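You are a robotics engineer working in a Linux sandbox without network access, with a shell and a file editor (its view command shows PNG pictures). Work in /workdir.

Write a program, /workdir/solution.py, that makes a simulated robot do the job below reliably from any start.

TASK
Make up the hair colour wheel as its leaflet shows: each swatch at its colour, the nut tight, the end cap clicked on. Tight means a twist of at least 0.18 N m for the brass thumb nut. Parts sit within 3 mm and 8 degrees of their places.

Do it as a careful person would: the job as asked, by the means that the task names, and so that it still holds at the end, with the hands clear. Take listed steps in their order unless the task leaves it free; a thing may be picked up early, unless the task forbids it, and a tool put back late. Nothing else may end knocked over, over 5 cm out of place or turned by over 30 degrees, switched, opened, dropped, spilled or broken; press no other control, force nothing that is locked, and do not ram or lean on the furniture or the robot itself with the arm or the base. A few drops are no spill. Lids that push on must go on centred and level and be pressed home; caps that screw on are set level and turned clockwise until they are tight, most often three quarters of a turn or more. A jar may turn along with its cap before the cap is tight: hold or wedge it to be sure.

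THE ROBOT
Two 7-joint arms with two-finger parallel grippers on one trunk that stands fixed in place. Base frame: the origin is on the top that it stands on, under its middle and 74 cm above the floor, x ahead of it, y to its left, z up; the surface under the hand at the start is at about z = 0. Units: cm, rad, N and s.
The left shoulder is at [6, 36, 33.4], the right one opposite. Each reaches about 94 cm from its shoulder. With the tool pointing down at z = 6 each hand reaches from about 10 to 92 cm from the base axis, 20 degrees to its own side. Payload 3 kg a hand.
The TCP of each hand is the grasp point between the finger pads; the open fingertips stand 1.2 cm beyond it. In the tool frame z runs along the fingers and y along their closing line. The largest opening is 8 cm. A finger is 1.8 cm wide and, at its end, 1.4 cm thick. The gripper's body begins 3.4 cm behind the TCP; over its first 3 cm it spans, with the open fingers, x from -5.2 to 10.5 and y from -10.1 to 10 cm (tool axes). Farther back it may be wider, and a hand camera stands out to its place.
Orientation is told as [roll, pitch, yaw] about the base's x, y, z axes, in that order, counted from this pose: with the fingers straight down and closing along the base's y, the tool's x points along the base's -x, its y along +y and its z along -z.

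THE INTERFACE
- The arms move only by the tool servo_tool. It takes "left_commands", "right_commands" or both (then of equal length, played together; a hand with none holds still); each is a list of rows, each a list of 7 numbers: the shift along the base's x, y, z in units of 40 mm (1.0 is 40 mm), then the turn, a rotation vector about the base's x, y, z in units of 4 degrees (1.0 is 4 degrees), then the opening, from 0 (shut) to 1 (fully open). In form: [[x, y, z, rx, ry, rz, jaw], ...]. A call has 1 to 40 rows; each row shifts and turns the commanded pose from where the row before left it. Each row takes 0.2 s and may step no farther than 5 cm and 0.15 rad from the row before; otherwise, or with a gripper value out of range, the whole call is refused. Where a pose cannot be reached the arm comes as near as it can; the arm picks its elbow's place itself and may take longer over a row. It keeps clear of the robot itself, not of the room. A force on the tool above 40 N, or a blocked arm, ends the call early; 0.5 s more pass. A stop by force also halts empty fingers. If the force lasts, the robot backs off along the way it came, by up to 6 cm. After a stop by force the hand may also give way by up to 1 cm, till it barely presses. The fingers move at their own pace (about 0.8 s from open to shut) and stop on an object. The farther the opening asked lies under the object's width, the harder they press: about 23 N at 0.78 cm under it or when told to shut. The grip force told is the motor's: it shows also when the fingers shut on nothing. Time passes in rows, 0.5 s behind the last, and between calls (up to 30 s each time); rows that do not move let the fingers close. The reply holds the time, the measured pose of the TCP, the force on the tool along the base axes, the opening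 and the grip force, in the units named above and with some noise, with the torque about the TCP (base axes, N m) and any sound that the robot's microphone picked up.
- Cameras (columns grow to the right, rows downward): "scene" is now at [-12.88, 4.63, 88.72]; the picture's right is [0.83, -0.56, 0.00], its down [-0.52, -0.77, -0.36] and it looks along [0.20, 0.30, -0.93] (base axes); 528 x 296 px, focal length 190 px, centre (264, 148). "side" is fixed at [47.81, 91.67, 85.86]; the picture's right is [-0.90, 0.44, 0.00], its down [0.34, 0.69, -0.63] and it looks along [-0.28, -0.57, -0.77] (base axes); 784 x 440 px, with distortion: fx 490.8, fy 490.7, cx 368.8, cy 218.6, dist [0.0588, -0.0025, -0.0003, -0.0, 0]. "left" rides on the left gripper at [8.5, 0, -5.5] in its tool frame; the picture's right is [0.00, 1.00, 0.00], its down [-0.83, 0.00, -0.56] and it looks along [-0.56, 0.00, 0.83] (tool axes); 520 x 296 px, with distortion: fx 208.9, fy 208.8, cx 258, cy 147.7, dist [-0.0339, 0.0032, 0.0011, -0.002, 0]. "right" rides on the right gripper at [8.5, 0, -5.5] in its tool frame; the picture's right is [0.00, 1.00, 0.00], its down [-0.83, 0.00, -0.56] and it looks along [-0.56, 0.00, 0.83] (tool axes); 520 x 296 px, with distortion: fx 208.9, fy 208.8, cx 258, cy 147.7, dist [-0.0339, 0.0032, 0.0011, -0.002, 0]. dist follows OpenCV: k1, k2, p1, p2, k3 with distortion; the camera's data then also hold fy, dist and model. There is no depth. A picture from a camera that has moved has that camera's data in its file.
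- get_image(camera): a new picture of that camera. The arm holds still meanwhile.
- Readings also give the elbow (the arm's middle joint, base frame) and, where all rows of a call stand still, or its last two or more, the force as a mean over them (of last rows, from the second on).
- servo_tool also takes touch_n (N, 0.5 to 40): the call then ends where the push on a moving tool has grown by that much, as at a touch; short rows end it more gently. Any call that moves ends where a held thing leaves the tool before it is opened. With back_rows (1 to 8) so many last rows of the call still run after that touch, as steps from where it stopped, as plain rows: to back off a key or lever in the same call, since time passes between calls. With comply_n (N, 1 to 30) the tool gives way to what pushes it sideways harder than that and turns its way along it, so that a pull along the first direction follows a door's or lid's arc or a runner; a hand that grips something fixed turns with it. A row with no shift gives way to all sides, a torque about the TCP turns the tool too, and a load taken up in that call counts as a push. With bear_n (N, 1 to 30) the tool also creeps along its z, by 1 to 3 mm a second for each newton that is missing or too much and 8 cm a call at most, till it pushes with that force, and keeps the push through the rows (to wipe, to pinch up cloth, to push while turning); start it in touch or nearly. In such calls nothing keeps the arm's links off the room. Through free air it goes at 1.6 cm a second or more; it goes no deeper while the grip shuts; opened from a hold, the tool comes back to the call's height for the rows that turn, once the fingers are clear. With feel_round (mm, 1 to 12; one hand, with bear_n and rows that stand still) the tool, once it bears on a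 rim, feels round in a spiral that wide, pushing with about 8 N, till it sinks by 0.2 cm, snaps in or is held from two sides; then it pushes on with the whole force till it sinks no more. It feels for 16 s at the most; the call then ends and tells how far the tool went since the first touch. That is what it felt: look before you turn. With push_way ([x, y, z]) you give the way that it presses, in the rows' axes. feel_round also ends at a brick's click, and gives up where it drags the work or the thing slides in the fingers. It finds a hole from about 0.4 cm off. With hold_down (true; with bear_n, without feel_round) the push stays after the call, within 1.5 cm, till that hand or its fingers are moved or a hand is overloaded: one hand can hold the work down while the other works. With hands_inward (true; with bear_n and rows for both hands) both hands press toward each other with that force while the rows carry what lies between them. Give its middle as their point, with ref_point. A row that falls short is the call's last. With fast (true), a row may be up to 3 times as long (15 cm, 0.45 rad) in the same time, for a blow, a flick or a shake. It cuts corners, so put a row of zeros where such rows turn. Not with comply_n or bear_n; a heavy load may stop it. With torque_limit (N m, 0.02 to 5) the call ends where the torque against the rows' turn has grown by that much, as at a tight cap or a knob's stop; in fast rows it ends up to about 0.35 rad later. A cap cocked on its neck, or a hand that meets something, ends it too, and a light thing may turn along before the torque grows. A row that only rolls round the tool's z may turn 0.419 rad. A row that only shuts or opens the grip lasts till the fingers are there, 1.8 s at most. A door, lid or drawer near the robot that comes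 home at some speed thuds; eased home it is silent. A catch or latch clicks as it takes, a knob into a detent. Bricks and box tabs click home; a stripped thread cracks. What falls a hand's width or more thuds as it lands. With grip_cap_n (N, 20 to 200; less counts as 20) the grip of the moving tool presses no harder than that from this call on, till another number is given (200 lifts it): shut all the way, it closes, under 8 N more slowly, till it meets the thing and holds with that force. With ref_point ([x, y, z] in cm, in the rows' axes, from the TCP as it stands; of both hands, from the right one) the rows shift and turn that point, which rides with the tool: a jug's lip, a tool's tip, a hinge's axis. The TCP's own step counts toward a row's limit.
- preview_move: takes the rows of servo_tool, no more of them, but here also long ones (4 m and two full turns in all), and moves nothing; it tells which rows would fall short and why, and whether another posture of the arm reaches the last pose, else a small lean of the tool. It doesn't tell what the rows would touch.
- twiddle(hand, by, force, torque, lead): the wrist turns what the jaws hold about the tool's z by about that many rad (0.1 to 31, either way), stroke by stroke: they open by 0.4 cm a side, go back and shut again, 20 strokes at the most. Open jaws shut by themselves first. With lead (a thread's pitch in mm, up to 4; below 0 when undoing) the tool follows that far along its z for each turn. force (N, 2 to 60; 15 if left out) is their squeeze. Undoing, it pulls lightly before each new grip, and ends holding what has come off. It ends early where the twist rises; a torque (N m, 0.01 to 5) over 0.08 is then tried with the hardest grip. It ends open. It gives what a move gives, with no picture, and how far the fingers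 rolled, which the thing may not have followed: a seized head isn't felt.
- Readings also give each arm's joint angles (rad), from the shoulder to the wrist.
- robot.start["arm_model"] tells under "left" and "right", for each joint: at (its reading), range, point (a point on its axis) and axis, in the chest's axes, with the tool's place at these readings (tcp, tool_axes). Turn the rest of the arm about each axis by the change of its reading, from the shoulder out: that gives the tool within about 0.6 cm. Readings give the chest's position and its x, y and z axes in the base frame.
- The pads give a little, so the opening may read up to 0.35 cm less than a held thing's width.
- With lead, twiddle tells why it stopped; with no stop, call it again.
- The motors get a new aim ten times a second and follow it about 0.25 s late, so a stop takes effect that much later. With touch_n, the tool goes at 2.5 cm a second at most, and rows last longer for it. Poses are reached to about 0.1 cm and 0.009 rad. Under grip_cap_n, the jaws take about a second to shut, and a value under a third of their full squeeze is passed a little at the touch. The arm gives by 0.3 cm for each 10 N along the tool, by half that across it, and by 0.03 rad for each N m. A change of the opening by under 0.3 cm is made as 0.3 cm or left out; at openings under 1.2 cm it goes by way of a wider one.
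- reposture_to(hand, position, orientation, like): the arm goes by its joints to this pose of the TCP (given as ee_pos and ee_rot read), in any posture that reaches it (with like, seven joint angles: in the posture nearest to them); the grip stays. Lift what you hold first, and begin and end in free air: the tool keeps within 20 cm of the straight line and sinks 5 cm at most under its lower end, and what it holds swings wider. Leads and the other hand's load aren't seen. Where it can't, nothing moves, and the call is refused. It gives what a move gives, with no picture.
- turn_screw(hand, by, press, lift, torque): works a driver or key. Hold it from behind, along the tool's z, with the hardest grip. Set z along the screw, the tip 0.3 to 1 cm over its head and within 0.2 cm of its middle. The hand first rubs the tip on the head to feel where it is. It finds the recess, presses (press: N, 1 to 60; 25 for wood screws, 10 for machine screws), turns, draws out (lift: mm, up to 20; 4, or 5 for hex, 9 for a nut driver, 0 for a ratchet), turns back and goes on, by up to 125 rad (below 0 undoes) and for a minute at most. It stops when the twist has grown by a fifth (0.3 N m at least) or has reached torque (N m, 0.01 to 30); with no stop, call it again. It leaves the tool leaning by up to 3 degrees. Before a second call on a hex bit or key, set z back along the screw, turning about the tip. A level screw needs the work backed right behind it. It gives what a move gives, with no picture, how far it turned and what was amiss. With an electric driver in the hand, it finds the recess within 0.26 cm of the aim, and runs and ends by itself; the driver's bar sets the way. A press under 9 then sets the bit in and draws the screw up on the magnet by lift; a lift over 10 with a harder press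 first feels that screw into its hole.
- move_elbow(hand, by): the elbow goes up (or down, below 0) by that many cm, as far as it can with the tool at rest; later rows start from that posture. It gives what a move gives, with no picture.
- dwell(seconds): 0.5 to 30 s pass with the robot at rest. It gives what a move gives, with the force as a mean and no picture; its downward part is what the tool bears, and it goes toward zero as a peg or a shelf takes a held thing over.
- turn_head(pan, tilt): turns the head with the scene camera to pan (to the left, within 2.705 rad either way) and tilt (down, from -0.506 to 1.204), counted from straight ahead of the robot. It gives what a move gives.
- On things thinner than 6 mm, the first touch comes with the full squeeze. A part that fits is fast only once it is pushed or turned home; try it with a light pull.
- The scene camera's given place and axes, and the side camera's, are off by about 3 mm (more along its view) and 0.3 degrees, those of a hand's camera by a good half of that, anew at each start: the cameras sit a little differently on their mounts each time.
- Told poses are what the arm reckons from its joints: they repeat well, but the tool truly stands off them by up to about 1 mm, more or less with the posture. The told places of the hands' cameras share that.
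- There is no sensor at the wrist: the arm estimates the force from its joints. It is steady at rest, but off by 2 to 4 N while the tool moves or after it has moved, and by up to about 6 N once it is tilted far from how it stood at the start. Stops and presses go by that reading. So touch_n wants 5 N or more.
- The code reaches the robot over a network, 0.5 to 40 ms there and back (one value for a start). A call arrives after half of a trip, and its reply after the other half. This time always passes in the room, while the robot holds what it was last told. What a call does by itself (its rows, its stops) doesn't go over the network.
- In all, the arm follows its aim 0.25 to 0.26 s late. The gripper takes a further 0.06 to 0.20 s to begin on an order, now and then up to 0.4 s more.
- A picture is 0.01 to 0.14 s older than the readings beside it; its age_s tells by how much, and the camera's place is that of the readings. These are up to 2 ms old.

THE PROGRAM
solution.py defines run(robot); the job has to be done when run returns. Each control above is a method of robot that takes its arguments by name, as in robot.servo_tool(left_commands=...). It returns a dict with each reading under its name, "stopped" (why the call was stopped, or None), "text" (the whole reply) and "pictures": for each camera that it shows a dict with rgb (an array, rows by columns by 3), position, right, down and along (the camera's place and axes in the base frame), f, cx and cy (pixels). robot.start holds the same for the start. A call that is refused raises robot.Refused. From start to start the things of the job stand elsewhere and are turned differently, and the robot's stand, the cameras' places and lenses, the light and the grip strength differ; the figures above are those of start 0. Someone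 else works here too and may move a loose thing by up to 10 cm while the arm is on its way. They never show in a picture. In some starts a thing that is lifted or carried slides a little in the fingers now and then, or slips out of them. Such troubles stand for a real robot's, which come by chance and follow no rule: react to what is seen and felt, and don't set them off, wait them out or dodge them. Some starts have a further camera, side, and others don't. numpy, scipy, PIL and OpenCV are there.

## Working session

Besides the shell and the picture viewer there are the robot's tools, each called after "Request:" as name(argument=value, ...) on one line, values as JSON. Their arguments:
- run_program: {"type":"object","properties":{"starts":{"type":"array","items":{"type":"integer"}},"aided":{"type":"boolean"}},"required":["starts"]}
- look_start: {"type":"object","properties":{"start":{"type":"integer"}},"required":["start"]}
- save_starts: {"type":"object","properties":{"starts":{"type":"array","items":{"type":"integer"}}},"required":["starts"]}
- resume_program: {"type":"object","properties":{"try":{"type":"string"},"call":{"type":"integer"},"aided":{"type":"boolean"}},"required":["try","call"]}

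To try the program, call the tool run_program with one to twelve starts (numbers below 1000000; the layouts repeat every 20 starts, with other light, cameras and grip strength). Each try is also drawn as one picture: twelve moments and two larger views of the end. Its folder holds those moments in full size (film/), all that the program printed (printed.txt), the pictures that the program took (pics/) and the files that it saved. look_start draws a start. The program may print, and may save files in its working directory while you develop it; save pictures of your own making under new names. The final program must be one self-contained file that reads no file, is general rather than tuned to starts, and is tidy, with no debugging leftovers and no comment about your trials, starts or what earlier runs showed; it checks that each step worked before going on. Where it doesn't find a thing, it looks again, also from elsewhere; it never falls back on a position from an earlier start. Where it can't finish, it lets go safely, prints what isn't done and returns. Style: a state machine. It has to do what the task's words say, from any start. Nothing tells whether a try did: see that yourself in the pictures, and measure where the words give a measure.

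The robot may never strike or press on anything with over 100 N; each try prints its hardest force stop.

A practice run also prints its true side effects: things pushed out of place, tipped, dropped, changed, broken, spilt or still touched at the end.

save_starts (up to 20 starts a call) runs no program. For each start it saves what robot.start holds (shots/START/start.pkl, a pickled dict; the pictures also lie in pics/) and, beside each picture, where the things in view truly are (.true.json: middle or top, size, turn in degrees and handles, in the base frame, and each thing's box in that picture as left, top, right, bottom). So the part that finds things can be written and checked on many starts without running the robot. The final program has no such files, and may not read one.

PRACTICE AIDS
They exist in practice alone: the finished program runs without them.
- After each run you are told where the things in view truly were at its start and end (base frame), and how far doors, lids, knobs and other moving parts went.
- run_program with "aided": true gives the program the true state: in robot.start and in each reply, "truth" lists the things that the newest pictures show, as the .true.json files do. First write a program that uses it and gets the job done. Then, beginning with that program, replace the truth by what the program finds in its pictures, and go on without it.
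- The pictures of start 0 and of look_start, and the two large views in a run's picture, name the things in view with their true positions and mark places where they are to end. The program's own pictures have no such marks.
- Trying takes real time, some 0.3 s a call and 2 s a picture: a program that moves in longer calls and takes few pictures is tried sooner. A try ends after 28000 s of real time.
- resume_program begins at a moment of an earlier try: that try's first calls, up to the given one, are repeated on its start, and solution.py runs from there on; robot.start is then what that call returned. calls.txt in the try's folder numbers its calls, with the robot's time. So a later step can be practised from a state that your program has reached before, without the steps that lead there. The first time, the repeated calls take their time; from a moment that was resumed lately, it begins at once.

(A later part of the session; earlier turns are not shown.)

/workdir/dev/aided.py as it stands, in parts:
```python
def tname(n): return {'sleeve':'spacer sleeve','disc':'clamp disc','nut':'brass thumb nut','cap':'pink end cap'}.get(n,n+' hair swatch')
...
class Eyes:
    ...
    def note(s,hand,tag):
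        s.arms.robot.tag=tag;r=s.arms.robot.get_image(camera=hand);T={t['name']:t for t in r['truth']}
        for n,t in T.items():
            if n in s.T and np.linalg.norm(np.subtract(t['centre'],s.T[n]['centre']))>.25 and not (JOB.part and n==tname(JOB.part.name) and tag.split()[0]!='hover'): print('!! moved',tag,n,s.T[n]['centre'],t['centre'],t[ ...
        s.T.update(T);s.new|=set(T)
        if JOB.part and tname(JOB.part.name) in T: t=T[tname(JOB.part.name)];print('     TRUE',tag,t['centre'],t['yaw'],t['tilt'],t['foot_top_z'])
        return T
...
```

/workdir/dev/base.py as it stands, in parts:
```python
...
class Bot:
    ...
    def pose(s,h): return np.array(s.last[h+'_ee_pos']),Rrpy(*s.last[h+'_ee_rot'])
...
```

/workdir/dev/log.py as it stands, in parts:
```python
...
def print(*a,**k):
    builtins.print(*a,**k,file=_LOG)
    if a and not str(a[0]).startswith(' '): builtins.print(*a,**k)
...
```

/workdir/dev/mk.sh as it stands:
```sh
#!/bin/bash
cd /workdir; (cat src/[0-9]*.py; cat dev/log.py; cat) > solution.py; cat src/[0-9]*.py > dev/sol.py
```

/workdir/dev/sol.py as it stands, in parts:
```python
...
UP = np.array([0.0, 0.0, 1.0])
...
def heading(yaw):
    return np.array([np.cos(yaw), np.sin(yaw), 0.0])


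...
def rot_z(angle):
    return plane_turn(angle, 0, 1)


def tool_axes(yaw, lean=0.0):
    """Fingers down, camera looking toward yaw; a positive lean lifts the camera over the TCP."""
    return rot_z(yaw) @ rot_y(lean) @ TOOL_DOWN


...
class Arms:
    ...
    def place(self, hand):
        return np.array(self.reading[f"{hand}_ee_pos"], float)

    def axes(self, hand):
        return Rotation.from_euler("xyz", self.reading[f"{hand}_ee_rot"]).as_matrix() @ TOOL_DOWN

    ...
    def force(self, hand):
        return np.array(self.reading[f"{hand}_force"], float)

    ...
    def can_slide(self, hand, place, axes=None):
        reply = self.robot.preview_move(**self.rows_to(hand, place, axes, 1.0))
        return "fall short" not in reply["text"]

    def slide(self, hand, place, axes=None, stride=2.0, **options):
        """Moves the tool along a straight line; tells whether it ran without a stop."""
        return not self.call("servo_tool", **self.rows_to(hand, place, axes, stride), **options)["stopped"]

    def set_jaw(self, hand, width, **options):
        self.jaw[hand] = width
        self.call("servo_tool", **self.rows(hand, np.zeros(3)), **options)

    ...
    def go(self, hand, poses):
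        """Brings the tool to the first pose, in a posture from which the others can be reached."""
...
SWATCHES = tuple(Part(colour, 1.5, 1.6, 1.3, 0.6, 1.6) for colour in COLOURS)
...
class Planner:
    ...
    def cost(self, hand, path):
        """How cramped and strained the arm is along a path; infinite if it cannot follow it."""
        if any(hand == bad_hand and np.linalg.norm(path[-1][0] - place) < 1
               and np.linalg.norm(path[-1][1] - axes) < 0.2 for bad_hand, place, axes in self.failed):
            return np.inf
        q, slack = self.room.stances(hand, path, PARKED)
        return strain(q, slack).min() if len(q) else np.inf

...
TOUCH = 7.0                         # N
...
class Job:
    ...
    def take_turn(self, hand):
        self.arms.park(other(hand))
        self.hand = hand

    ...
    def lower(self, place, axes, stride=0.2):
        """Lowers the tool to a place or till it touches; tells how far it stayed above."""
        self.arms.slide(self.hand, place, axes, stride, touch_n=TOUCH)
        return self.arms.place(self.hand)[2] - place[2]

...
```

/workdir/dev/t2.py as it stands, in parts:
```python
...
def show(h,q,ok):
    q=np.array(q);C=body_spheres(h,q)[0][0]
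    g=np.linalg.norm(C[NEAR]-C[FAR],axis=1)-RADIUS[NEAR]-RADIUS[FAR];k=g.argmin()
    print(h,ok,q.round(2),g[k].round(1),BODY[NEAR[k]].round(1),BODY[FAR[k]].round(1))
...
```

Request:
run_program(starts=[8,6], aided=true)

```text
start 8: the program ran to its end; ended at 701 s after 390 calls; force stops 0; side effects: none; picture: runs/028_start8/film.png
truly, at the start (base frame, cm): colour wheel base middle [27.0, -7.5, 3.6], turned -89.0 degrees; black hair swatch middle [21.2, -24.8, 0.8], turned -97.0 degrees; brown hair swatch middle [39.7, 9.3, 0.8], turned 74.0 degrees; red hair swatch middle [42.5, -27.9, 0.8], turned -108.0 degrees; orange hair swatch middle [26.0, 9.1, 0.8], turned 97.0 degrees; gold hair swatch middle [23.9, -37.5, 0.8], turned -125.0 degrees; white hair swatch middle [31.1, 29.9, 0.8], turned -34.0 degrees; grey hair swatch middle [2.4, -14.0, 0.8], turned 47.0 degrees; blue hair swatch middle [17.0, 18.3, 0.8], turned -118.0 degrees; green hair swatch middle [46.6, 19.4, 0.8], turned 139.0 degrees; purple hair swatch middle [32.1, -30.6, 0.8], turned 141.0 degrees; spacer sleeve middle [31.7, 16.3, 0.8], turned -106.0 degrees; clamp disc middle [51.9, -41.4, 0.8], turned -118.0 degrees; brass thumb nut middle [31.1, -40.9, 0.7], turned -157.0 degrees; pink end cap middle [21.2, 32.4, 0.9], turned 60.0 degrees; wheel leaflet middle [59.5, -8.7, 13.3], turned -90.0 degrees
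truly, at the end (base frame, cm): colour wheel base middle [26.7, -7.9, 3.6], turned -130.0 degrees; black hair swatch middle [32.6, -12.9, 2.4], turned -131.0 degrees; brown hair swatch middle [28.5, -15.4, 2.4], turned -167.0 degrees; red hair swatch middle [23.8, -15.1, 2.4], turned 157.0 degrees; orange hair swatch middle [20.2, -12.0, 2.4], turned 121.0 degrees; gold hair swatch middle [19.0, -7.4, 2.4], turned 86.0 degrees; white hair swatch middle [20.8, -3.0, 2.4], turned 50.0 degrees; grey hair swatch middle [24.9, -0.4, 2.4], turned 13.0 degrees; blue hair swatch middle [29.7, -0.7, 2.4], turned -24.0 degrees; green hair swatch middle [33.3, -3.9, 2.4], turned -59.0 degrees; purple hair swatch middle [34.4, -8.5, 2.4], turned -96.0 degrees; spacer sleeve middle [26.7, -7.9, 2.4], turned -145.0 degrees; clamp disc middle [26.8, -7.9, 4.0], turned -118.0 degrees; brass thumb nut middle [26.7, -7.9, 5.5], turned 0.0 degrees; pink end cap middle [26.7, -7.9, 7.1], turned -40.0 degrees
rey hair swatch [20.4, -3.2, 2.4] [21.3, -2.3, 2.4] -11.0 0
!! moved view blue hair swatch [24.3, -0.4, 2.4] [25.7, -0.2, 2.4] -12.0 0
!! moved view green hair swatch [29.1, -0.5, 2.4] [30.3, -1.1, 2.4] -11.0 0
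!! moved view purple hair swatch [32.9, -3.2, 2.4] [33.6, -4.5, 2.4] -11.0 0
!! moved wheel nut colour wheel base [26.6, -7.9, 3.6] [26.7, -8.0, 6.7] 2.0 0
!! moved wheel nut black hair swatch [34.3, -9.3, 2.4] [34.3, -9.1, 5.5] 2.0 0
!! moved wheel nut brown hair swatch [32.0, -13.5, 2.4] [32.1, -13.4, 5.5] 2.0 0
!! moved wheel nut red hair swatch [27.7, -15.6, 2.4] [28.0, -15.6, 5.5] 2.0 0
!! moved wheel nut orange hair swatch [23.0, -14.7, 2.4] [23.3, -14.9, 5.5] 2.0 0
!! moved wheel nut gold hair swatch [19.7, -11.3, 2.4] [19.8, -11.6, 5.5] 2.0 0
!! moved wheel nut white hair swatch [19.1, -6.6, 2.4] [19.0, -6.9, 5.4] 2.0 1
!! moved wheel nut grey hair swatch [21.3, -2.3, 2.4] [21.1, -2.6, 5.4] 2.0 1
!! moved wheel nut blue hair swatch [25.7, -0.2, 2.4] [25.4, -0.3, 5.4] 2.0 1
!! moved wheel nut green hair swatch [30.3, -1.1, 2.4] [30.1, -1.1, 5.4] 2.0 1
!! moved wheel nut purple hair swatch [33.6, -4.5, 2.4] [33.5, -4.4, 5.4] 2.0 1
!! moved wheel nut spacer sleeve [26.7, -7.9, 2.4] [26.7, -8.0, 5.4] 2.0 0
!! moved wheel nut clamp disc [26.7, -7.9, 4.0] [26.7, -8.0, 7.0] 1.0 0
!! moved check nut colour wheel base [26.7, -8.0, 6.7] [26.7, -7.9, 3.6] -32.0 0
!! moved check nut black hair swatch [34.3, -9.1, 5.5] [32.6, -12.9, 2.4] -32.0 0
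!! moved check nut brown hair swatch [32.1, -13.4, 5.5] [28.5, -15.4, 2.4] -32.0 0
!! moved check nut red hair swatch [28.0, -15.6, 5.5] [23.8, -15.1, 2.4] 328.0 0
!! moved check nut orange hair swatch [23.3, -14.9, 5.5] [20.2, -12.0, 2.4] -32.0 0
!! moved check nut gold hair swatch [19.8, -11.6, 5.5] [19.0, -7.4, 2.4] -32.0 0
!! moved check nut white hair swatch [19.0, -6.9, 5.4] [20.8, -3.0, 2.4] -32.0 0
!! moved check nut grey hair swatch [21.1, -2.6, 5.4] [24.9, -0.4, 2.4] -32.0 0
!! moved check nut blue hair swatch [25.4, -0.3, 5.4] [29.7, -0.8, 2.4] -32.0 0
!! moved check nut green hair swatch [30.1, -1.1, 5.4] [33.3, -3.9, 2.4] -32.0 0
!! moved check nut purple hair swatch [33.5, -4.4, 5.4] [34.4, -8.5, 2.4] -33.0 0
!! moved check nut spacer sleeve [26.7, -8.0, 5.4] [26.7, -7.9, 2.4] -32.0 0
!! moved check nut clamp disc [26.7, -8.0, 7.0] [26.8, -8.0, 4.0] -31.0 0
!! moved hover cap pink end cap [21.3, 32.5, 0.9] [26.1, 13.0, 0.9] -40.0 0
cap: it has moved
Done: the wheel is made up.
!! real 344 sim 700.7

start 6: the program ran to its end; ended at 297 s after 200 calls; force stops 0; side effects: none; picture: runs/028_start6/film.png
truly, at the start (base frame, cm): colour wheel base middle [23.3, 18.2, 3.6], turned -89.0 degrees; black hair swatch middle [21.8, -0.1, 0.8], turned -112.0 degrees; brown hair swatch middle [33.1, 38.0, 0.8], turned -18.0 degrees; red hair swatch middle [45.3, -8.7, 0.8], turned -114.0 degrees; orange hair swatch middle [17.5, 38.4, 0.8], turned 6.0 degrees; gold hair swatch middle [27.8, -16.4, 0.8], turned 27.0 degrees; white hair swatch middle [22.6, 50.5, 0.8], turned -107.0 degrees; grey hair swatch middle [13.1, -1.1, 0.8], turned 125.0 degrees; blue hair swatch middle [23.2, 39.4, 0.8], turned -155.0 degrees; green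 hair swatch middle [36.1, 49.4, 0.8], turned 113.0 degrees; purple hair swatch middle [33.5, 0.5, 0.8], turned -113.0 degrees; spacer sleeve middle [14.2, 45.9, 0.8], turned -32.0 degrees; clamp disc middle [47.0, -20.4, 0.8], turned -24.0 degrees; brass thumb nut middle [8.0, -21.2, 0.7], turned 138.0 degrees; pink end cap middle [43.9, 51.0, 0.9], turned 164.0 degrees; wheel leaflet middle [52.2, 17.5, 13.3], turned -85.0 degrees
truly, at the end (base frame, cm): colour wheel base middle [23.3, 18.2, 3.6], turned -89.0 degrees; black hair swatch middle [31.0, 18.4, 2.4], turned -88.0 degrees; brown hair swatch middle [29.6, 13.8, 2.4], turned -126.0 degrees; red hair swatch middle [25.8, 10.9, 2.4], turned -161.0 degrees; orange hair swatch middle [17.5, 38.4, 0.8], turned 6.0 degrees; gold hair swatch middle [27.8, -16.4, 0.8], turned 27.0 degrees; white hair swatch middle [22.6, 50.5, 0.8], turned -107.0 degrees; grey hair swatch middle [13.1, -1.1, 0.8], turned 125.0 degrees; blue hair swatch middle [23.2, 39.4, 0.8], turned -155.0 degrees; green hair swatch middle [36.1, 49.4, 0.8], turned 113.0 degrees; purple hair swatch middle [33.5, 0.5, 0.8], turned -113.0 degrees; spacer sleeve middle [23.2, 18.2, 2.4], turned -14.0 degrees; clamp disc middle [47.0, -20.4, 0.8], turned -24.0 degrees; brass thumb nut middle [8.0, -21.2, 0.7], turned 138.0 degrees; pink end cap middle [43.9, 51.0, 0.9], turned 164.0 degrees
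!! moved hover sleeve spacer sleeve [14.1, 45.9, 0.8] [32.0, 54.3, 0.8] -79.0 0
sleeve: it has moved
!! moved hover black black hair swatch [21.8, -0.1, 0.8] [26.4, -3.9, 0.8] 5.0 1
black: it has moved
!! moved hover red red hair swatch [46.2, -7.2, 0.8] [27.5, -3.2, 0.8] 109.0 1
!! moved hover orange wheel leaflet [52.2, 17.5, 13.3] [53.0, 16.5, 13.3] 3.0 0
orange: the arm cannot get there in this posture
orange: the arm cannot get there in this posture
orange: the arm cannot get there in this posture
orange: the arm cannot get there in this posture
orange: the arm cannot get there in this posture
orange: neither arm reaches it
orange: neither arm reaches it
orange: neither arm reaches it
orange: neither arm reaches it
Not done: orange, gold, white, grey, blue, green, purple, disc, nut, cap
!! real 116 sim 297.5
```

```bash
cd /workdir; cat > dev/show.sh <<'E'
#!/bin/bash
# show.sh rundir  : compact log
sed 's/ q\[[^]]*\]//; s/ T\[[^]]*\]//; s/; the commanded pose.*//; s/the force on the tool changed by as much as was asked/TOUCH/; s/ (left hand)//; s/ (right hand)//; s/stopped in row/row/; s/{.touch_n.: 7.0}/tn/' $1/log.txt | grep -v "moved .* \(hair\|spacer\|clamp\)"
E
dev/show.sh runs/028_start8 | grep -v "^  #\|TRUE" | head -40; dev/show.sh runs/028_start8 | sed -n '/held/h;/wheel nut/,$p' | grep -v repos | cut -c1-230
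```

```text
     SEAT sleeve [0.1 0.  0. ] 0 0
     SEAT black [-0.04 -0.03  0.  ] 0.0 1
     SEAT brown [-0.06  0.01  0.  ] 0.0 1
red: it has moved
     SEAT red [-0.02 -0.01  0.  ] 0.0 1
     SEAT orange [-0.09 -0.07  0.  ] 0.0 1
     SEAT gold [-0.1  0.   0. ] 0.0 1
     SEAT white [-0.04 -0.03  0.  ] 0.0 1
!! in-hand grey [-0.12 -0.1  -0.49] 5
!! insert grey 0.0 0.49 0.49 True
     SEAT grey [ 0.   -0.07  0.  ] 0.0 1
!! in-hand blue [-0.03 -0.08 -0.54] 4
!! insert blue 0.0 0.54 0.51 False
!! insert blue 0.25 0.83 0.59 False
     SEAT blue [ 0.07 -0.05  0.  ] 0.0 1
     SEAT green [-0.02  0.06  0.  ] 0.0 1
     SEAT purple [-0.1  0.   0. ] 0.0 1
     SEAT disc [0.1 0.  0. ] 0 0
!! moved check nut colour wheel base [27.0, -7.5, 3.6] [26.7, -7.8, 3.6] -1.0 0
     SEAT nut [-0.3 -0.3  0. ] 0 0
!! seat nut [-0.3 -0.3  0. ] 0 0
nut: it does not sit in its place
nut: it is not in the fingers, which stand 0.0 cm apart
!! moved wheel nut colour wheel base [26.6, -7.9, 3.6] [26.7, -8.0, 6.7] 2.0 0
!! moved check nut colour wheel base [26.7, -8.0, 6.7] [26.7, -7.9, 3.6] -32.0 0
     SEAT nut [0.  0.1 0. ] 0 0
!! moved hover cap pink end cap [21.3, 32.5, 0.9] [26.1, 13.0, 0.9] -40.0 0
cap: it has moved
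     SEAT cap [0. 0. 0.] 0 0
Done: the wheel is made up.
!! real 344 sim 700.7
  #301 pic right wheel nut
     TRUE wheel nut [27.0, -7.5, 8.7] 63.0 0 [8.0, 9.4]
  #303 t430.8 servo r tn p[27.02,-7.48,9.03] r[0.004,0.0,1.743] F[0.4,-0.8,0.1] g2.72 
  #304 t432.2 servo r tn p[27.11,-7.45,8.69] r[0.005,0.0,1.742] F[1.0,0.1,-1.0] g2.72 row 4: TOUCH
  #305 t439.6 servo r {'bear_n': 8,'feel_round': 3} p[27.01,-7.62,6.93] r[0.0,0.0,1.719] F[0.1,-0.7,1.2] g2.64 the right tool went since the first touch: [-0.01,-0.04,-0.05] | row 8: it sank and bears again,or is held from two sid
  #306 t440.5 servo r tn p[27.01,-7.62,6.93] r[0.0,-0.002,1.721] F[0.6,-0.2,1.4] g2.64 row 2: TOUCH
  #307 t501.8 twidd r {'by': 31.0,'force': 15,'torque': 0.3,'lead': 1.25} p[26.69,-7.81,6.39] r[-0.011,0.004,-0.728] F[1.3,0.4,-1.0] g4.16 fingers rolled: 18.151 | strokes: 7
  #308 t563.5 twidd r {'by': 31.0,'force': 15,'torque': 0.3,'lead': 1.25} p[26.7,-7.82,6.17] r[0.0,0.007,-1.611] F[0.1,-0.3,0.3] g4.08 fingers rolled: 16.581 | strokes: 6
  #309 t596.1 twidd r {'by': 31.0,'force': 15,'torque': 0.3,'lead': 1.25} p[26.69,-7.83,6.09] r[0.0,0.002,1.088] F[-0.1,-0.5,-0.5] g3.96 fingers rolled: 3.229 | strokes: 4 | stopped: the twist at the wrist rose to the torque asked
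  #310 t597.0 servo r  p[26.94,-7.53,9.45] r[0.0,0.002,1.088] F[1.0,-1.0,-0.9] g3.96 
  #311 pic right check nut
!! moved check nut colour wheel base [27.0, -7.5, 3.6] [26.7, -7.8, 3.6] -1.0 0
     TRUE check nut [26.7, -7.8, 5.5] 40.0 0 [4.8, 6.2]
     SEAT nut [-0.3 -0.3  0. ] 0 0
!! seat nut [-0.3 -0.3  0. ] 0 0
nut: it does not sit in its place
  #313 pic right view
     TRUE view [26.7, -7.8, 5.5] 40.0 0 [4.8, 6.2]
  #314 t601.1 servo r  p[26.95,-2.7,21.17] r[-0.002,0.489,1.572] F[0.0,0.0,-0.4] g3.36 
  #316 pic right hover nut
     TRUE hover nut [26.7, -7.8, 5.5] 40.0 0 [4.8, 6.2]
  #318 t605.4 servo r tn p[26.65,-7.85,7.83] r[0.0,0.007,1.747] F[0.1,-0.9,1.6] g3.36 
  #319 t607.3 servo r tn p[26.73,-7.77,6.31] r[0.002,-0.002,1.745] F[-0.8,-0.7,1.5] g3.36 
  #320 t608.2 servo r  p[26.69,-7.76,6.36] r[0.002,-0.002,1.747] F[-2.9,-1.8,2.4] g2.64 
  #321 pic right held
     TRUE held [26.7, -7.8, 5.5] 40.0 0 [4.8, 6.2]
  #322 t609.4 servo r  p[26.68,-7.79,11.71] r[-0.002,0.0,1.74] F[0.0,-1.0,0.4] g0.0 row 3: the held thing left the tool
nut: it is not in the fingers, which stand 0.0 cm apart
  #323 t610.5 servo r  p[26.68,-7.79,11.71] r[-0.002,0.002,1.74] F[0.1,-0.9,0.4] g3.8 
  #325 pic right view
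     TRUE view [26.6, -7.9, 5.5] 30.0 0 [4.8, 6.2]
  #326 t614.2 servo r  p[26.67,-2.94,21.14] r[-0.002,0.489,1.574] F[0.1,0.2,0.2] g3.4 
  #328 pic right hover nut
     TRUE hover nut [26.6, -7.9, 5.5] 30.0 0 [4.8, 6.2]
  #330 t618.5 servo r tn p[26.62,-7.83,7.9] r[0.0,0.009,1.746] F[0.1,-1.4,1.3] g3.4 
  #331 t620.4 servo r tn p[26.64,-7.87,6.21] r[0.002,0.0,1.745] F[-0.7,-1.5,1.6] g3.4 
  #332 t621.3 servo r  p[26.59,-7.89,6.3] r[0.002,-0.005,1.744] F[-3.3,-1.1,2.1] g2.56 
  #333 pic right held
     TRUE held [26.6, -7.9, 5.5] 30.0 0 [4.8, 6.2]
  #334 t622.6 servo r  p[26.58,-8.04,12.25] r[0.004,0.004,1.745] F[0.5,-0.2,-15.3] g2.56 
  #336 pic right wheel nut
!! moved wheel nut colour wheel base [26.6, -7.9, 3.6] [26.7, -8.0, 6.7] 2.0 0
     TRUE wheel nut [26.6, -8.0, 8.5] 32.0 0 [7.8, 9.2]
  #338 t624.5 servo r tn p[26.71,-7.96,9.14] r[-0.005,-0.005,1.745] F[0.5,-0.7,-13.6] g2.56 
  #339 t628.3 servo r tn p[26.69,-7.94,6.43] r[0.002,0.0,1.747] F[-0.2,-0.4,-12.4] g2.56 row 15: TOUCH
  #340 t641.5 twidd r {'by': 31.0,'force': 15,'torque': 0.3,'lead': 1.25} p[26.65,-7.96,6.77] r[0.002,0.007,1.956] F[0.5,-0.8,-0.9] g4.04 fingers rolled: 0.681 | strokes: 2 | stopped: the twist at the wrist rose to the torque aske
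  #341 t642.4 servo r  p[26.64,-8.03,9.5] r[0.002,0.005,1.956] F[-0.6,-1.2,-0.8] g4.04 
  #342 pic right check nut
!! moved check nut colour wheel base [26.7, -8.0, 6.7] [26.7, -7.9, 3.6] -32.0 0
     TRUE check nut [26.7, -7.9, 5.5] 0.0 0 [4.8, 6.2]
     SEAT nut [0.  0.1 0. ] 0 0
  #343 t646.1 servo r  p[26.66,-8.03,9.49] r[0.002,0.007,1.956] F[-0.4,-0.9,-0.7] g2.92 
  #346 pic right hover cap
     TRUE hover cap [21.2, 32.4, 0.9] 60.0 0 [0.0, 1.7]
  #348 t651.0 servo r tn p[21.75,31.92,3.34] r[-0.003,-0.407,2.443] F[0.7,-2.4,1.0] g2.92 
  #349 t652.9 servo r tn p[21.5,32.2,1.8] r[0.003,-0.399,2.442] F[0.1,-1.2,0.9] g2.92 
  #350 t653.9 servo r  p[21.49,32.19,1.69] r[0.003,-0.399,2.442] F[0.3,-1.1,0.8] g1.6 
  #351 pic right held
     TRUE held [21.3, 32.5, 0.9] 60.0 0 [0.0, 1.7]
  #352 t654.8 servo r  p[22.22,31.5,5.58] r[-0.003,-0.4,2.447] F[0.1,-2.3,-0.8] g1.6 
  #356 t660.8 servo r tn p[26.08,12.62,1.7] r[0.0,-0.405,1.742] F[0.6,-0.9,0.4] g1.6 
  #357 t662.2 servo r  p[26.08,12.63,1.76] r[0.0,-0.407,1.742] F[0.5,-1.1,0.2] g2.52 
  #358 t663.1 servo r  p[26.21,11.6,5.52] r[0.0,-0.405,1.742] F[0.1,-0.2,-2.1] g2.52 
  #359 t665.1 servo r  p[26.23,11.63,5.51] r[0.0,-0.398,1.742] F[0.3,0.0,-1.5] g2.92 
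  #362 pic right hover cap
!! moved hover cap pink end cap [21.3, 32.5, 0.9] [26.1, 13.0, 0.9] -40.0 0
     TRUE hover cap [26.1, 13.0, 0.9] 20.0 0 [0.0, 1.7]
cap: it has moved
  #363 t671.0 servo r  p[25.98,13.02,7.52] r[-0.004,-0.004,0.347] F[1.3,-0.7,-0.1] g2.92 
  #365 pic right hover cap
     TRUE hover cap [26.1, 13.0, 0.9] 20.0 0 [0.0, 1.7]
  #367 t674.0 servo r tn p[26.03,13.0,3.12] r[0.005,0.003,0.354] F[0.2,-1.1,0.6] g2.92 
  #368 t676.0 servo r tn p[26.09,13.0,1.51] r[0.005,0.003,0.346] F[-0.6,-1.0,0.5] g2.92 
  #369 t676.9 servo r  p[26.09,13.0,1.5] r[-0.005,0.004,0.346] F[-0.6,-0.7,0.6] g1.6 
  #370 pic right held
     TRUE held [26.1, 13.1, 0.9] 20.0 0 [0.0, 1.7]
  #371 t678.2 servo r  p[26.08,12.98,7.47] r[0.002,-0.006,0.346] F[0.1,0.6,-1.0] g1.6 
  #374 pic right wheel cap
     TRUE wheel cap [26.7, -7.9, 9.7] -40.0 0 [8.8, 10.5]
  #376 pic right wheel cap
     TRUE wheel cap [26.7, -7.8, 9.6] -40.0 0 [8.8, 10.5]
  #378 t682.8 servo r tn p[26.7,-7.89,9.86] r[0.0,0.002,-0.7] F[0.3,0.0,0.3] g1.6 
  #379 t685.8 servo r tn p[26.71,-8.02,7.8] r[0.0,-0.002,-0.695] F[2.3,-3.1,-0.2] g1.6 heard: snap | row 11: TOUCH
  #380 t687.9 servo r {'bear_n': 10} p[26.71,-8.01,7.8] r[0.0,-0.002,-0.695] F[0.3,-5.9,9.0] g1.6 
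  #381 pic right pressed
     TRUE pressed [26.7, -7.9, 7.1] -40.0 0 [6.3, 8.0]
  #382 t690.0 servo r {'bear_n': 18} p[26.71,-8.01,7.8] r[0.0,-0.002,-0.695] F[-1.4,-8.0,17.8] g1.6 
  #383 pic right pressed
     TRUE pressed [26.7, -7.9, 7.1] -40.0 0 [6.3, 8.0]
  #384 t692.2 servo r {'bear_n': 28} p[26.72,-8.0,7.79] r[0.002,-0.002,-0.695] F[-3.1,-10.5,26.7] g1.6 
  #385 pic right pressed
     TRUE pressed [26.7, -7.9, 7.1] -40.0 0 [6.3, 8.0]
  #386 t694.0 servo r  p[26.71,-8.01,7.79] r[0.002,-0.002,-0.693] F[0.1,-0.7,1.0] g2.52 
  #387 t695.1 servo r  p[26.63,-7.81,9.49] r[0.002,-0.002,-0.702] F[-1.2,0.0,-0.3] g2.52 
  #388 pic right check cap
     TRUE check cap [26.7, -7.9, 7.1] -40.0 0 [6.3, 8.0]
     SEAT cap [0. 0. 0.] 0 0
Done: the wheel is made up.
!! real 344 sim 700.7
```

```bash
cd /workdir; dev/show.sh runs/028_start6 | sed -n '/check red/,$p' | cut -c1-330 | head -48
```

```text
  #148 pic right check red
     TRUE check red [25.8, 10.9, 2.4] -161.0 1 [1.6, 3.2]
     SEAT red [-0.02 -0.01  0.  ] 0.0 1
  #149 t223.6 repos r  p[50.68,-48.88,23.04] r[0.016,0.012,0.442] F[-0.8,-0.7,0.0] g1.99 dq 0.05 
  #150 t227.2 repos r  p[4.76,-80.72,42.46] r[0.009,0.009,-0.796] F[0.5,-0.3,0.7] g1.99 dq 0.01 
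  #151 t229.1 servo l  p[4.66,80.7,42.46] r[-0.007,0.003,0.799] F[1.1,0.7,0.2] g6.61 
  #152 t230.9 repos l  p[26.21,64.29,17.72] r[-0.293,0.371,0.705] F[-0.1,-0.1,0.1] g6.61 dq 0.01 
  #153 t232.6 repos l  p[19.42,38.12,4.74] r[-0.002,0.888,0.841] F[0.4,-0.4,1.6] g6.61 dq 0.01 
  #154 pic left hover orange
!! moved hover orange wheel leaflet [52.2, 17.5, 13.3] [53.0, 16.5, 13.3] 3.0 0
     TRUE hover orange [17.5, 38.4, 0.8] 6.0 1 [0.0, 1.6]
  #155 preview left hand would fall short: row 1, 2, 3, 4 (row 1: the arm would meet the robot's body; short by 0.9 cm and 0.0 rad; no clear posture reaches the last pose from here; it does with the tool turned by [-0.209, 0.035, 0.14] rad about the base axes)
orange: the arm cannot get there in this posture
  #156 t233.6 servo l  p[20.77,39.64,7.88] r[-0.002,0.887,0.838] F[-1.0,-0.6,0.5] g6.61 
  #157 t236.6 servo l  p[20.77,39.63,7.86] r[0.0,0.888,0.836] F[-1.1,-0.7,0.4] g6.61 
  #158 t238.7 repos l  p[19.88,34.65,4.76] r[0.005,0.893,-0.627] F[-0.3,-0.7,0.0] g6.61 dq 0.02 
  #159 pic left hover orange
     TRUE hover orange [17.5, 38.4, 0.8] 6.0 1 [0.0, 1.6]
  #160 preview left hand would fall short: row 1, 2, 3, 4 (row 1: the arm would meet the robot's body; short by 0.3 cm and 0.0 rad; no clear posture reaches the last pose from here; it does with the tool turned by [-0.14, 0.105, 0.209] rad about the base axes)
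orange: the arm cannot get there in this posture
  #161 t239.7 servo l  p[21.44,33.53,7.87] r[0.005,0.892,-0.625] F[0.4,-0.6,-0.7] g6.61 
  #162 t243.8 repos l  p[33.12,57.74,20.3] r[-0.114,0.445,0.103] F[0.1,-1.1,-0.6] g6.61 dq 0.00 
  #163 t246.3 repos l  p[4.62,80.71,42.52] r[-0.005,0.005,0.796] F[0.6,-3.5,-0.1] g6.61 dq 0.01 
  #164 t247.6 servo r  p[4.75,-80.72,42.47] r[0.009,0.007,-0.796] F[-1.3,-1.0,-1.9] g6.65 
  #165 t250.5 repos r  p[46.21,-62.59,24.96] r[-0.152,0.147,-0.438] F[0.0,-1.2,-1.0] g6.65 dq 0.05 
  #166 t252.6 repos r  p[45.25,-11.7,10.74] r[-0.124,0.117,0.019] F[-1.5,-1.0,-1.0] g6.65 dq 0.02 
  #167 t255.7 repos r  p[19.93,34.64,4.77] r[0.0,0.888,-0.632] F[-0.5,2.1,-4.3] g6.65 dq 0.01 
  #168 pic right hover orange
     TRUE hover orange [17.5, 38.4, 0.8] 6.0 1 [0.0, 1.6]
  #169 preview right hand would fall short: row 2, 3, 4 (row 2: the arm would meet the robot's body; short by 0.9 cm and 0.0 rad; no clear posture reaches the last pose from here; it does with the tool turned by [-0.14, 0.105, 0.209] rad about the base axes)
orange: the arm cannot get there in this posture
  #170 t256.7 servo r  p[21.41,33.46,7.82] r[0.0,0.888,-0.632] F[-0.8,1.0,-3.1] g6.65 
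  #171 t259.7 servo r  p[21.42,33.48,7.8] r[0.0,0.888,-0.632] F[-0.7,0.9,-3.1] g5.74 
  #172 t262.2 repos r  p[36.7,38.2,21.87] r[0.318,-0.306,0.929] F[-1.2,0.1,-1.4] g5.74 dq 0.01 
  #173 reposture_to REFUSED it found no way there; nothing moved {'position': [19.09, 35.22, 5.41], 'orientation': [-0.0, -0.52, 2.51], 'like': [0.81, 1.0, 0.62, 1.59, 0.01, 0.53, -1.38]}
  #174 t264.1 repos r  p[27.77,37.68,13.21] r[0.208,-0.419,1.718] F[-0.5,0.6,-2.9] g5.74 dq 0.00 
  #175 reposture_to REFUSED it found no way there; nothing moved {'position': [19.09, 35.22, 5.41], 'orientation': [-0.0, -0.52, 2.51], 'like': [0.81, 1.0, 0.62, 1.59, 0.01, 0.53, -1.38]}
  #176 t265.4 repos r  p[23.37,36.72,9.2] r[0.115,-0.475,2.112] F[0.4,-0.7,-3.0] g5.74 dq 0.02 
  #177 reposture_to REFUSED it found no way there; nothing moved {'position': [19.09, 35.22, 5.41], 'orientation': [-0.0, -0.52, 2.51], 'like': [0.81, 1.0, 0.62, 1.59, 0.01, 0.53, -1.38]}
  #178 t266.4 repos r  p[21.21,36.04,7.31] r[0.063,-0.506,2.316] F[1.0,1.0,-2.0] g5.74 dq 0.01 
  #179 reposture_to REFUSED it found no way there; nothing moved {'position': [19.09, 35.22, 5.41], 'orientation': [-0.0, -0.52, 2.51], 'like': [0.81, 1.0, 0.62, 1.59, 0.01, 0.53, -1.38]}
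  #180 t267.4 servo r  p[19.65,35.4,5.89] r[0.014,-0.515,2.459] F[0.2,0.4,-1.2] g5.74 right hand out of reach,approached as far as the arm can: row 2 (row 2: the arm would meet the robot's body; short by 0.7 cm and 0.052 rad)
  #181 pic right hover orange
     TRUE hover orange [17.5, 38.4, 0.8] 6.0 1 [0.0, 1.6]
  #182 preview right hand would fall short: row 1, 2, 3, 4, 5 (row 1: the arm would meet the robot's body; short by 0.9 cm and 0.017 rad; no clear posture reaches the last pose from here; it does with the tool turned by [-0.017, 0.244, 0.087] rad about the base axes)
orange: the arm cannot get there in this posture
  #183 t268.4 servo r  p[20.61,34.61,9.55] r[0.014,-0.515,2.457] F[-1.8,0.8,-2.9] g5.74 
  #184 t273.3 repos r  p[49.98,-0.39,43.92] r[-0.049,0.166,1.991] F[-0.9,-1.1,-0.9] g5.74 dq 0.09 
```

View /workdir/runs/028_start6/film.png

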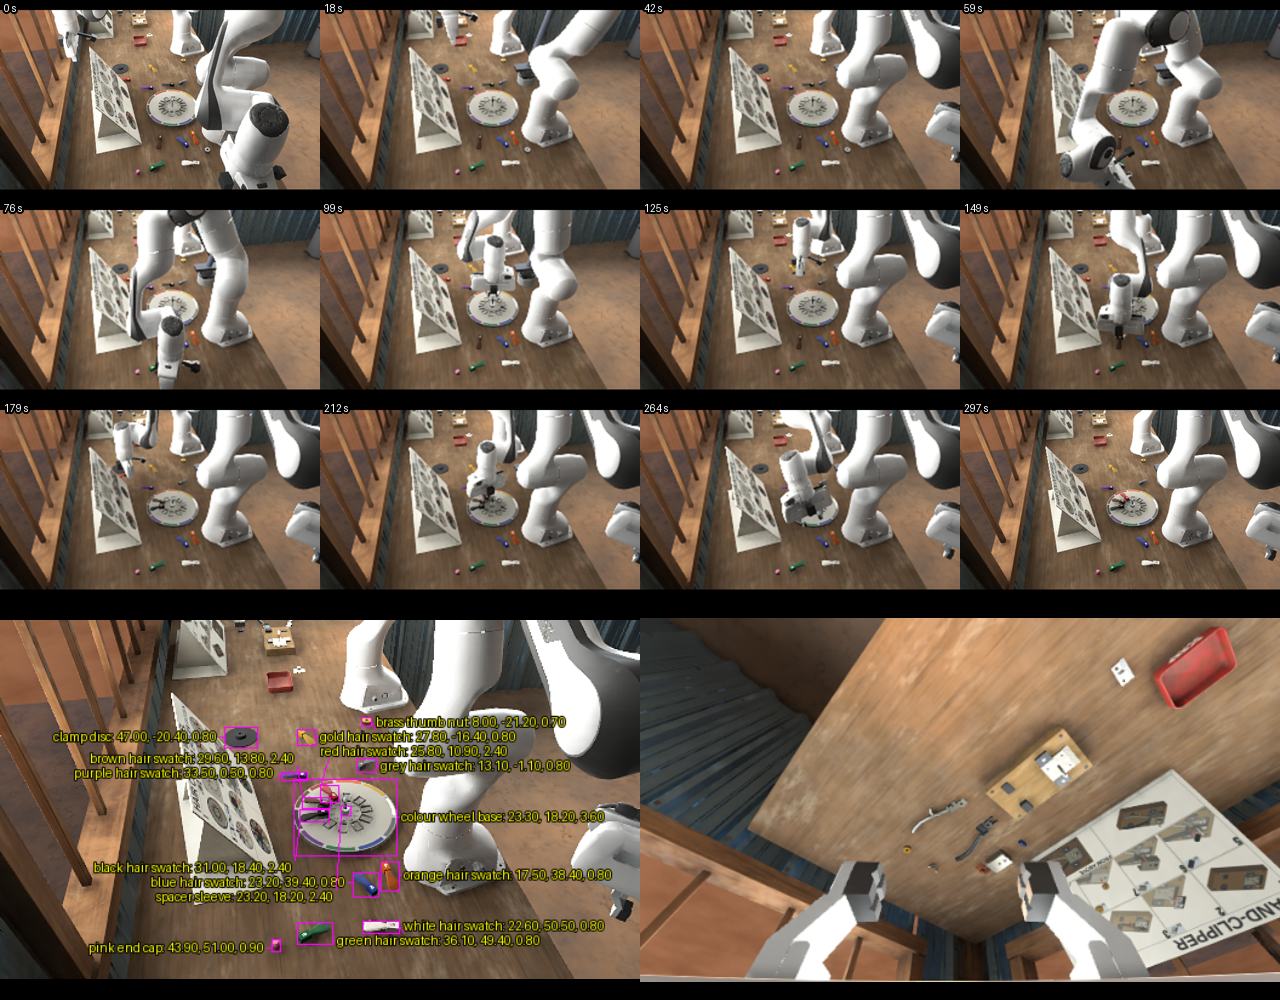

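```bash
cd /workdir; dev/show.sh runs/028_start6 | sed -n '/check brown/,/check red/p' | cut -c1-150 | head -32
(cat dev/aided.py; cat <<'E'
def drag(self):
    part=SWATCHES[3];self.part=part;pose=self.scene.loose[part];d=pose.place-[6,36,0];az=np.arctan2(d[1],d[0]);h='left';self.take_turn(h);self.arms.set_jaw(h,0)
    opts=[]
    for lean in (52,58):
      for dy in range(-30,31,10):
        L=np.radians(lean);yaw=az+np.radians(dy);R=tool_axes(yaw,L);low=1.2*np.cos(L)+.9*np.sin(L);cor=1.2*np.sin(L)-.9*np.cos(L)
        pl=pose.place+.1*heading(az)+cor*heading(yaw)+(low+1.6)*UP
        path=[(pl+1.5*UP+1.5*heading(yaw),R),(pl,R)];opts.append((self.planner.cost(h,path),lean,dy,path))
    c,lean,dy,path=min(opts,key=lambda o:o[0]);print('!!',c,lean,dy)
    self.arms.go(h,path);self.eyes.note(h,'drag0');pl,R=path[1];print('!!',self.arms.can_slide(h,pl,R))
    self.arms.slide(h,pl+.5*UP,R);print('!!',self.lower(pl-.3*UP,R,.1))
    for k in range(3):
        self.arms.slide(h,self.arms.place(h)+1.0*heading(az+.6),rot_z(-.15)@self.arms.axes(h),.25,bear_n=5,push_way=[0,0,-1]);t=self.eyes.note(h,'drag1')[tname(part.name)];print('!!',self.arms.place(h),self.arms.force(h),t['centre'],t['yaw'],t['tilt'])
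    self.arms.slide(h,self.arms.place(h)+2*UP);self.eyes.note(h,'drag2')
    raise SystemExit
Job.choose=drag
VIEWS=VIEWS[:1]
E
) | dev/mk.sh
```

```text
  #111 pic right check brown
     TRUE check brown [29.6, 13.8, 2.4] -125.0 1 [1.6, 3.2]
     SEAT brown [-0.06  0.01  0.  ] 0.0 1
  #112 t169.3 servo r  p[28.1,14.85,9.76] r[0.0,-0.176,-0.611] F[0.0,-2.5,1.1] g4.3 
  #113 t171.9 repos r  p[40.77,-6.52,12.46] r[-0.145,-0.077,-0.136] F[-0.9,-1.8,-1.6] g4.3 dq 0.02 
  #114 t173.5 repos r  p[43.28,-7.8,5.43] r[0.002,-0.001,0.194] F[-1.4,0.1,-0.3] g4.3 dq 0.01 
  #115 pic right hover red
     TRUE hover red [45.3, -8.7, 0.8] -114.0 1 [0.0, 1.6]
  #117 t175.1 servo r tn p[43.28,-7.79,3.01] r[0.002,-0.003,0.192] F[1.3,-1.1,0.4] g4.3 
  #118 t177.0 servo r tn p[43.29,-7.78,1.5] r[-0.002,0.004,0.192] F[-0.8,-1.1,0.1] g4.3 
  #119 t178.2 servo r  p[43.29,-7.77,1.5] r[-0.002,0.004,0.192] F[-0.8,-1.1,0.1] g1.44 
  #120 pic right held
     TRUE held [46.2, -7.2, 0.8] -78.0 0 [0.0, 1.6]
  #121 t179.2 servo r  p[43.27,-7.78,5.46] r[-0.002,0.004,0.192] F[-0.4,-1.3,-1.2] g1.44 
  #122 t181.1 repos r  p[39.33,-10.58,8.75] r[-0.017,0.031,1.099] F[-0.4,-1.7,-0.4] g1.44 dq 0.02 
  #123 t182.9 repos r  p[29.02,-5.78,5.44] r[0.0,-0.004,2.089] F[-0.1,-0.2,-1.5] g1.44 dq 0.04 
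  #125 t185.4 servo r tn p[28.99,-5.71,1.63] r[-0.002,-0.002,2.096] F[0.3,-0.5,0.1] g1.44 
  #126 t186.4 servo r  p[28.99,-5.74,1.61] r[0.006,0.005,2.096] F[0.2,-0.6,0.0] g2.34 
  #127 t187.3 servo r  p[28.93,-5.8,5.5] r[-0.007,0.004,2.096] F[-1.1,-1.2,-1.4] g2.34 
  #128 t189.0 servo r  p[28.95,-5.81,5.47] r[-0.007,0.004,2.096] F[-1.1,-1.3,-1.2] g2.73 
  #129 t192.1 repos r  p[28.49,-0.8,11.91] r[0.023,-0.087,0.466] F[-0.4,-0.6,-0.4] g2.73 dq 0.09 
  #130 t194.6 repos r  p[28.76,-5.41,7.82] r[0.0,-0.001,-1.047] F[0.9,-0.2,-0.7] g2.73 dq 0.07 
  #131 pic right hover red
     TRUE hover red [27.5, -3.2, 0.8] 31.0 1 [0.0, 1.6]
  #133 t197.0 servo r tn p[28.43,-4.74,3.43] r[0.002,0.004,-1.028] F[-0.6,-1.6,0.1] g2.73 
  #134 t199.0 servo r tn p[28.48,-4.73,1.81] r[-0.003,-0.002,-1.028] F[-1.7,-0.1,0.4] g2.73 
  #135 t199.9 servo r  p[28.48,-4.73,1.81] r[-0.003,-0.002,-1.028] F[-1.7,-0.1,0.6] g1.44 
  #136 pic right held
     TRUE held [27.5, -3.2, 0.8] 32.0 1 [0.0, 1.6]
  #137 t201.1 servo r  p[28.36,-4.79,7.77] r[0.0,-0.002,-1.033] F[-0.5,-1.2,-1.4] g1.44 
  #138 t203.5 repos r  p[33.96,-1.68,12.28] r[0.099,0.024,-0.01] F[0.6,-0.1,-2.0] g1.44 dq 0.05 
  #139 t206.2 repos r  p[25.19,12.69,9.79] r[0.0,0.002,1.898] F[-0.4,-3.1,0.9] g1.4 dq 0.04 
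```

Request:
run_program(starts=[6,4], aided=true)

```text
start 6: the program ran to its end; ended at 26 s after 21 calls; force stops 0; side effects: none; picture: runs/029_start6/film.png
truly, at the start (base frame, cm): colour wheel base middle [23.3, 18.2, 3.6], turned -89.0 degrees; black hair swatch middle [21.8, -0.1, 0.8], turned -112.0 degrees; brown hair swatch middle [33.1, 38.0, 0.8], turned -18.0 degrees; red hair swatch middle [45.3, -8.7, 0.8], turned -114.0 degrees; orange hair swatch middle [17.5, 38.4, 0.8], turned 6.0 degrees; gold hair swatch middle [27.8, -16.4, 0.8], turned 27.0 degrees; white hair swatch middle [22.6, 50.5, 0.8], turned -107.0 degrees; grey hair swatch middle [13.1, -1.1, 0.8], turned 125.0 degrees; blue hair swatch middle [23.2, 39.4, 0.8], turned -155.0 degrees; green hair swatch middle [36.1, 49.4, 0.8], turned 113.0 degrees; purple hair swatch middle [33.5, 0.5, 0.8], turned -113.0 degrees; spacer sleeve middle [14.2, 45.9, 0.8], turned -32.0 degrees; clamp disc middle [47.0, -20.4, 0.8], turned -24.0 degrees; brass thumb nut middle [8.0, -21.2, 0.7], turned 138.0 degrees; pink end cap middle [43.9, 51.0, 0.9], turned 164.0 degrees; wheel leaflet middle [52.2, 17.5, 13.3], turned -85.0 degrees
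truly, at the end (base frame, cm): colour wheel base middle [23.3, 18.2, 3.6], turned -89.0 degrees; brown hair swatch middle [33.1, 38.0, 0.8], turned -18.0 degrees; red hair swatch middle [45.3, -8.7, 0.8], turned -114.0 degrees; orange hair swatch middle [20.4, 40.2, 0.8], turned -15.0 degrees; gold hair swatch middle [27.8, -16.4, 0.8], turned 27.0 degrees; white hair swatch middle [22.6, 50.5, 0.8], turned -107.0 degrees; grey hair swatch middle [13.1, -1.1, 0.8], turned 125.0 degrees; blue hair swatch middle [23.4, 39.4, 0.8], turned -172.0 degrees; green hair swatch middle [36.1, 49.4, 0.8], turned 113.0 degrees; purple hair swatch middle [33.5, 0.5, 0.8], turned -113.0 degrees; spacer sleeve middle [14.2, 45.9, 0.8], turned -32.0 degrees; clamp disc middle [47.0, -20.4, 0.8], turned -24.0 degrees; brass thumb nut middle [8.0, -21.2, 0.7], turned 138.0 degrees; pink end cap middle [43.9, 51.0, 0.9], turned 164.0 degrees; wheel leaflet middle [52.2, 17.5, 13.3], turned -85.0 degrees
!! 0.9750509740316369 58 0
!! True
!! 0.3008535963793708
!! [19.08 36.86  2.97] [-1.8 -2.2  5. ] [18.2, 38.9, 0.8] 2.0 0
!! [19.97 37.41  2.99] [-2.1 -1.3  3.8] [19.4, 39.5, 0.8] -7.0 0
!! [20.73 37.98  3.  ] [-0.7  0.6  2.5] [20.4, 40.1, 0.8] -15.0 0
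!! real 11 sim 26.3

start 4: the program ran to its end; ended at 24 s after 20 calls; force stops 0; side effects: none; picture: runs/029_start4/film.png
truly, at the start (base frame, cm): colour wheel base middle [32.0, 32.8, 3.6], turned -88.0 degrees; black hair swatch middle [1.0, 15.2, 0.8], turned 59.0 degrees; brown hair swatch middle [25.3, 50.2, 0.8], turned -81.0 degrees; red hair swatch middle [43.4, 9.5, 0.8], turned -89.0 degrees; orange hair swatch middle [14.0, 45.3, 0.8], turned 14.0 degrees; gold hair swatch middle [13.4, -6.3, 0.8], turned -155.0 degrees; white hair swatch middle [29.5, 70.7, 0.8], turned -98.0 degrees; grey hair swatch middle [23.2, 11.4, 0.8], turned -83.0 degrees; blue hair swatch middle [22.8, 61.0, 0.8], turned 103.0 degrees; green hair swatch middle [41.1, 54.1, 0.8], turned -35.0 degrees; purple hair swatch middle [23.4, 16.6, 0.8], turned -90.0 degrees; spacer sleeve middle [17.2, 81.9, 0.8], turned -118.0 degrees; clamp disc middle [29.7, -5.2, 0.8], turned -156.0 degrees; brass thumb nut middle [12.3, 2.1, 0.7], turned -2.0 degrees; pink end cap middle [45.0, 70.1, 0.9], turned 177.0 degrees; wheel leaflet middle [58.7, 33.7, 13.3], turned -91.0 degrees
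truly, at the end (base frame, cm): colour wheel base middle [32.0, 32.8, 3.6], turned -88.0 degrees; black hair swatch middle [1.0, 15.2, 0.8], turned 59.0 degrees; brown hair swatch middle [26.3, 50.3, 0.8], turned -81.0 degrees; red hair swatch middle [43.4, 9.5, 0.8], turned -89.0 degrees; orange hair swatch middle [14.4, 46.4, 0.8], turned 4.0 degrees; white hair swatch middle [29.5, 70.7, 0.8], turned -98.0 degrees; grey hair swatch middle [23.2, 11.4, 0.8], turned -83.0 degrees; blue hair swatch middle [22.8, 61.0, 0.8], turned 103.0 degrees; green hair swatch middle [41.1, 54.1, 0.8], turned -35.0 degrees; purple hair swatch middle [23.4, 16.6, 0.8], turned -90.0 degrees; spacer sleeve middle [17.2, 81.9, 0.8], turned -118.0 degrees; clamp disc middle [29.7, -5.2, 0.8], turned -156.0 degrees; pink end cap middle [45.0, 70.1, 0.9], turned 177.0 degrees; wheel leaflet middle [58.7, 33.7, 13.3], turned -91.0 degrees
!! 1.1187101159244661 58 0
!! True
!! 0.3008535963793708
!! [15.36 44.54  3.  ] [ 0.2 -1.2  2.5] [14.3, 45.9, 0.8] 10.0 0
!! moved drag1 brown hair swatch [25.3, 50.2, 0.8] [25.7, 50.2, 0.8] 1.0 0
!! [15.6  45.46  3.  ] [-0.2 -1.5  3.3] [14.4, 46.3, 0.8] 5.0 0
!! moved drag1 brown hair swatch [25.7, 50.2, 0.8] [26.3, 50.3, 0.8] -1.0 0
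!! [15.79 46.47  2.96] [-2.  -3.1  2.6] [14.4, 46.4, 0.8] 4.0 1
!! real 10 sim 24.1
```

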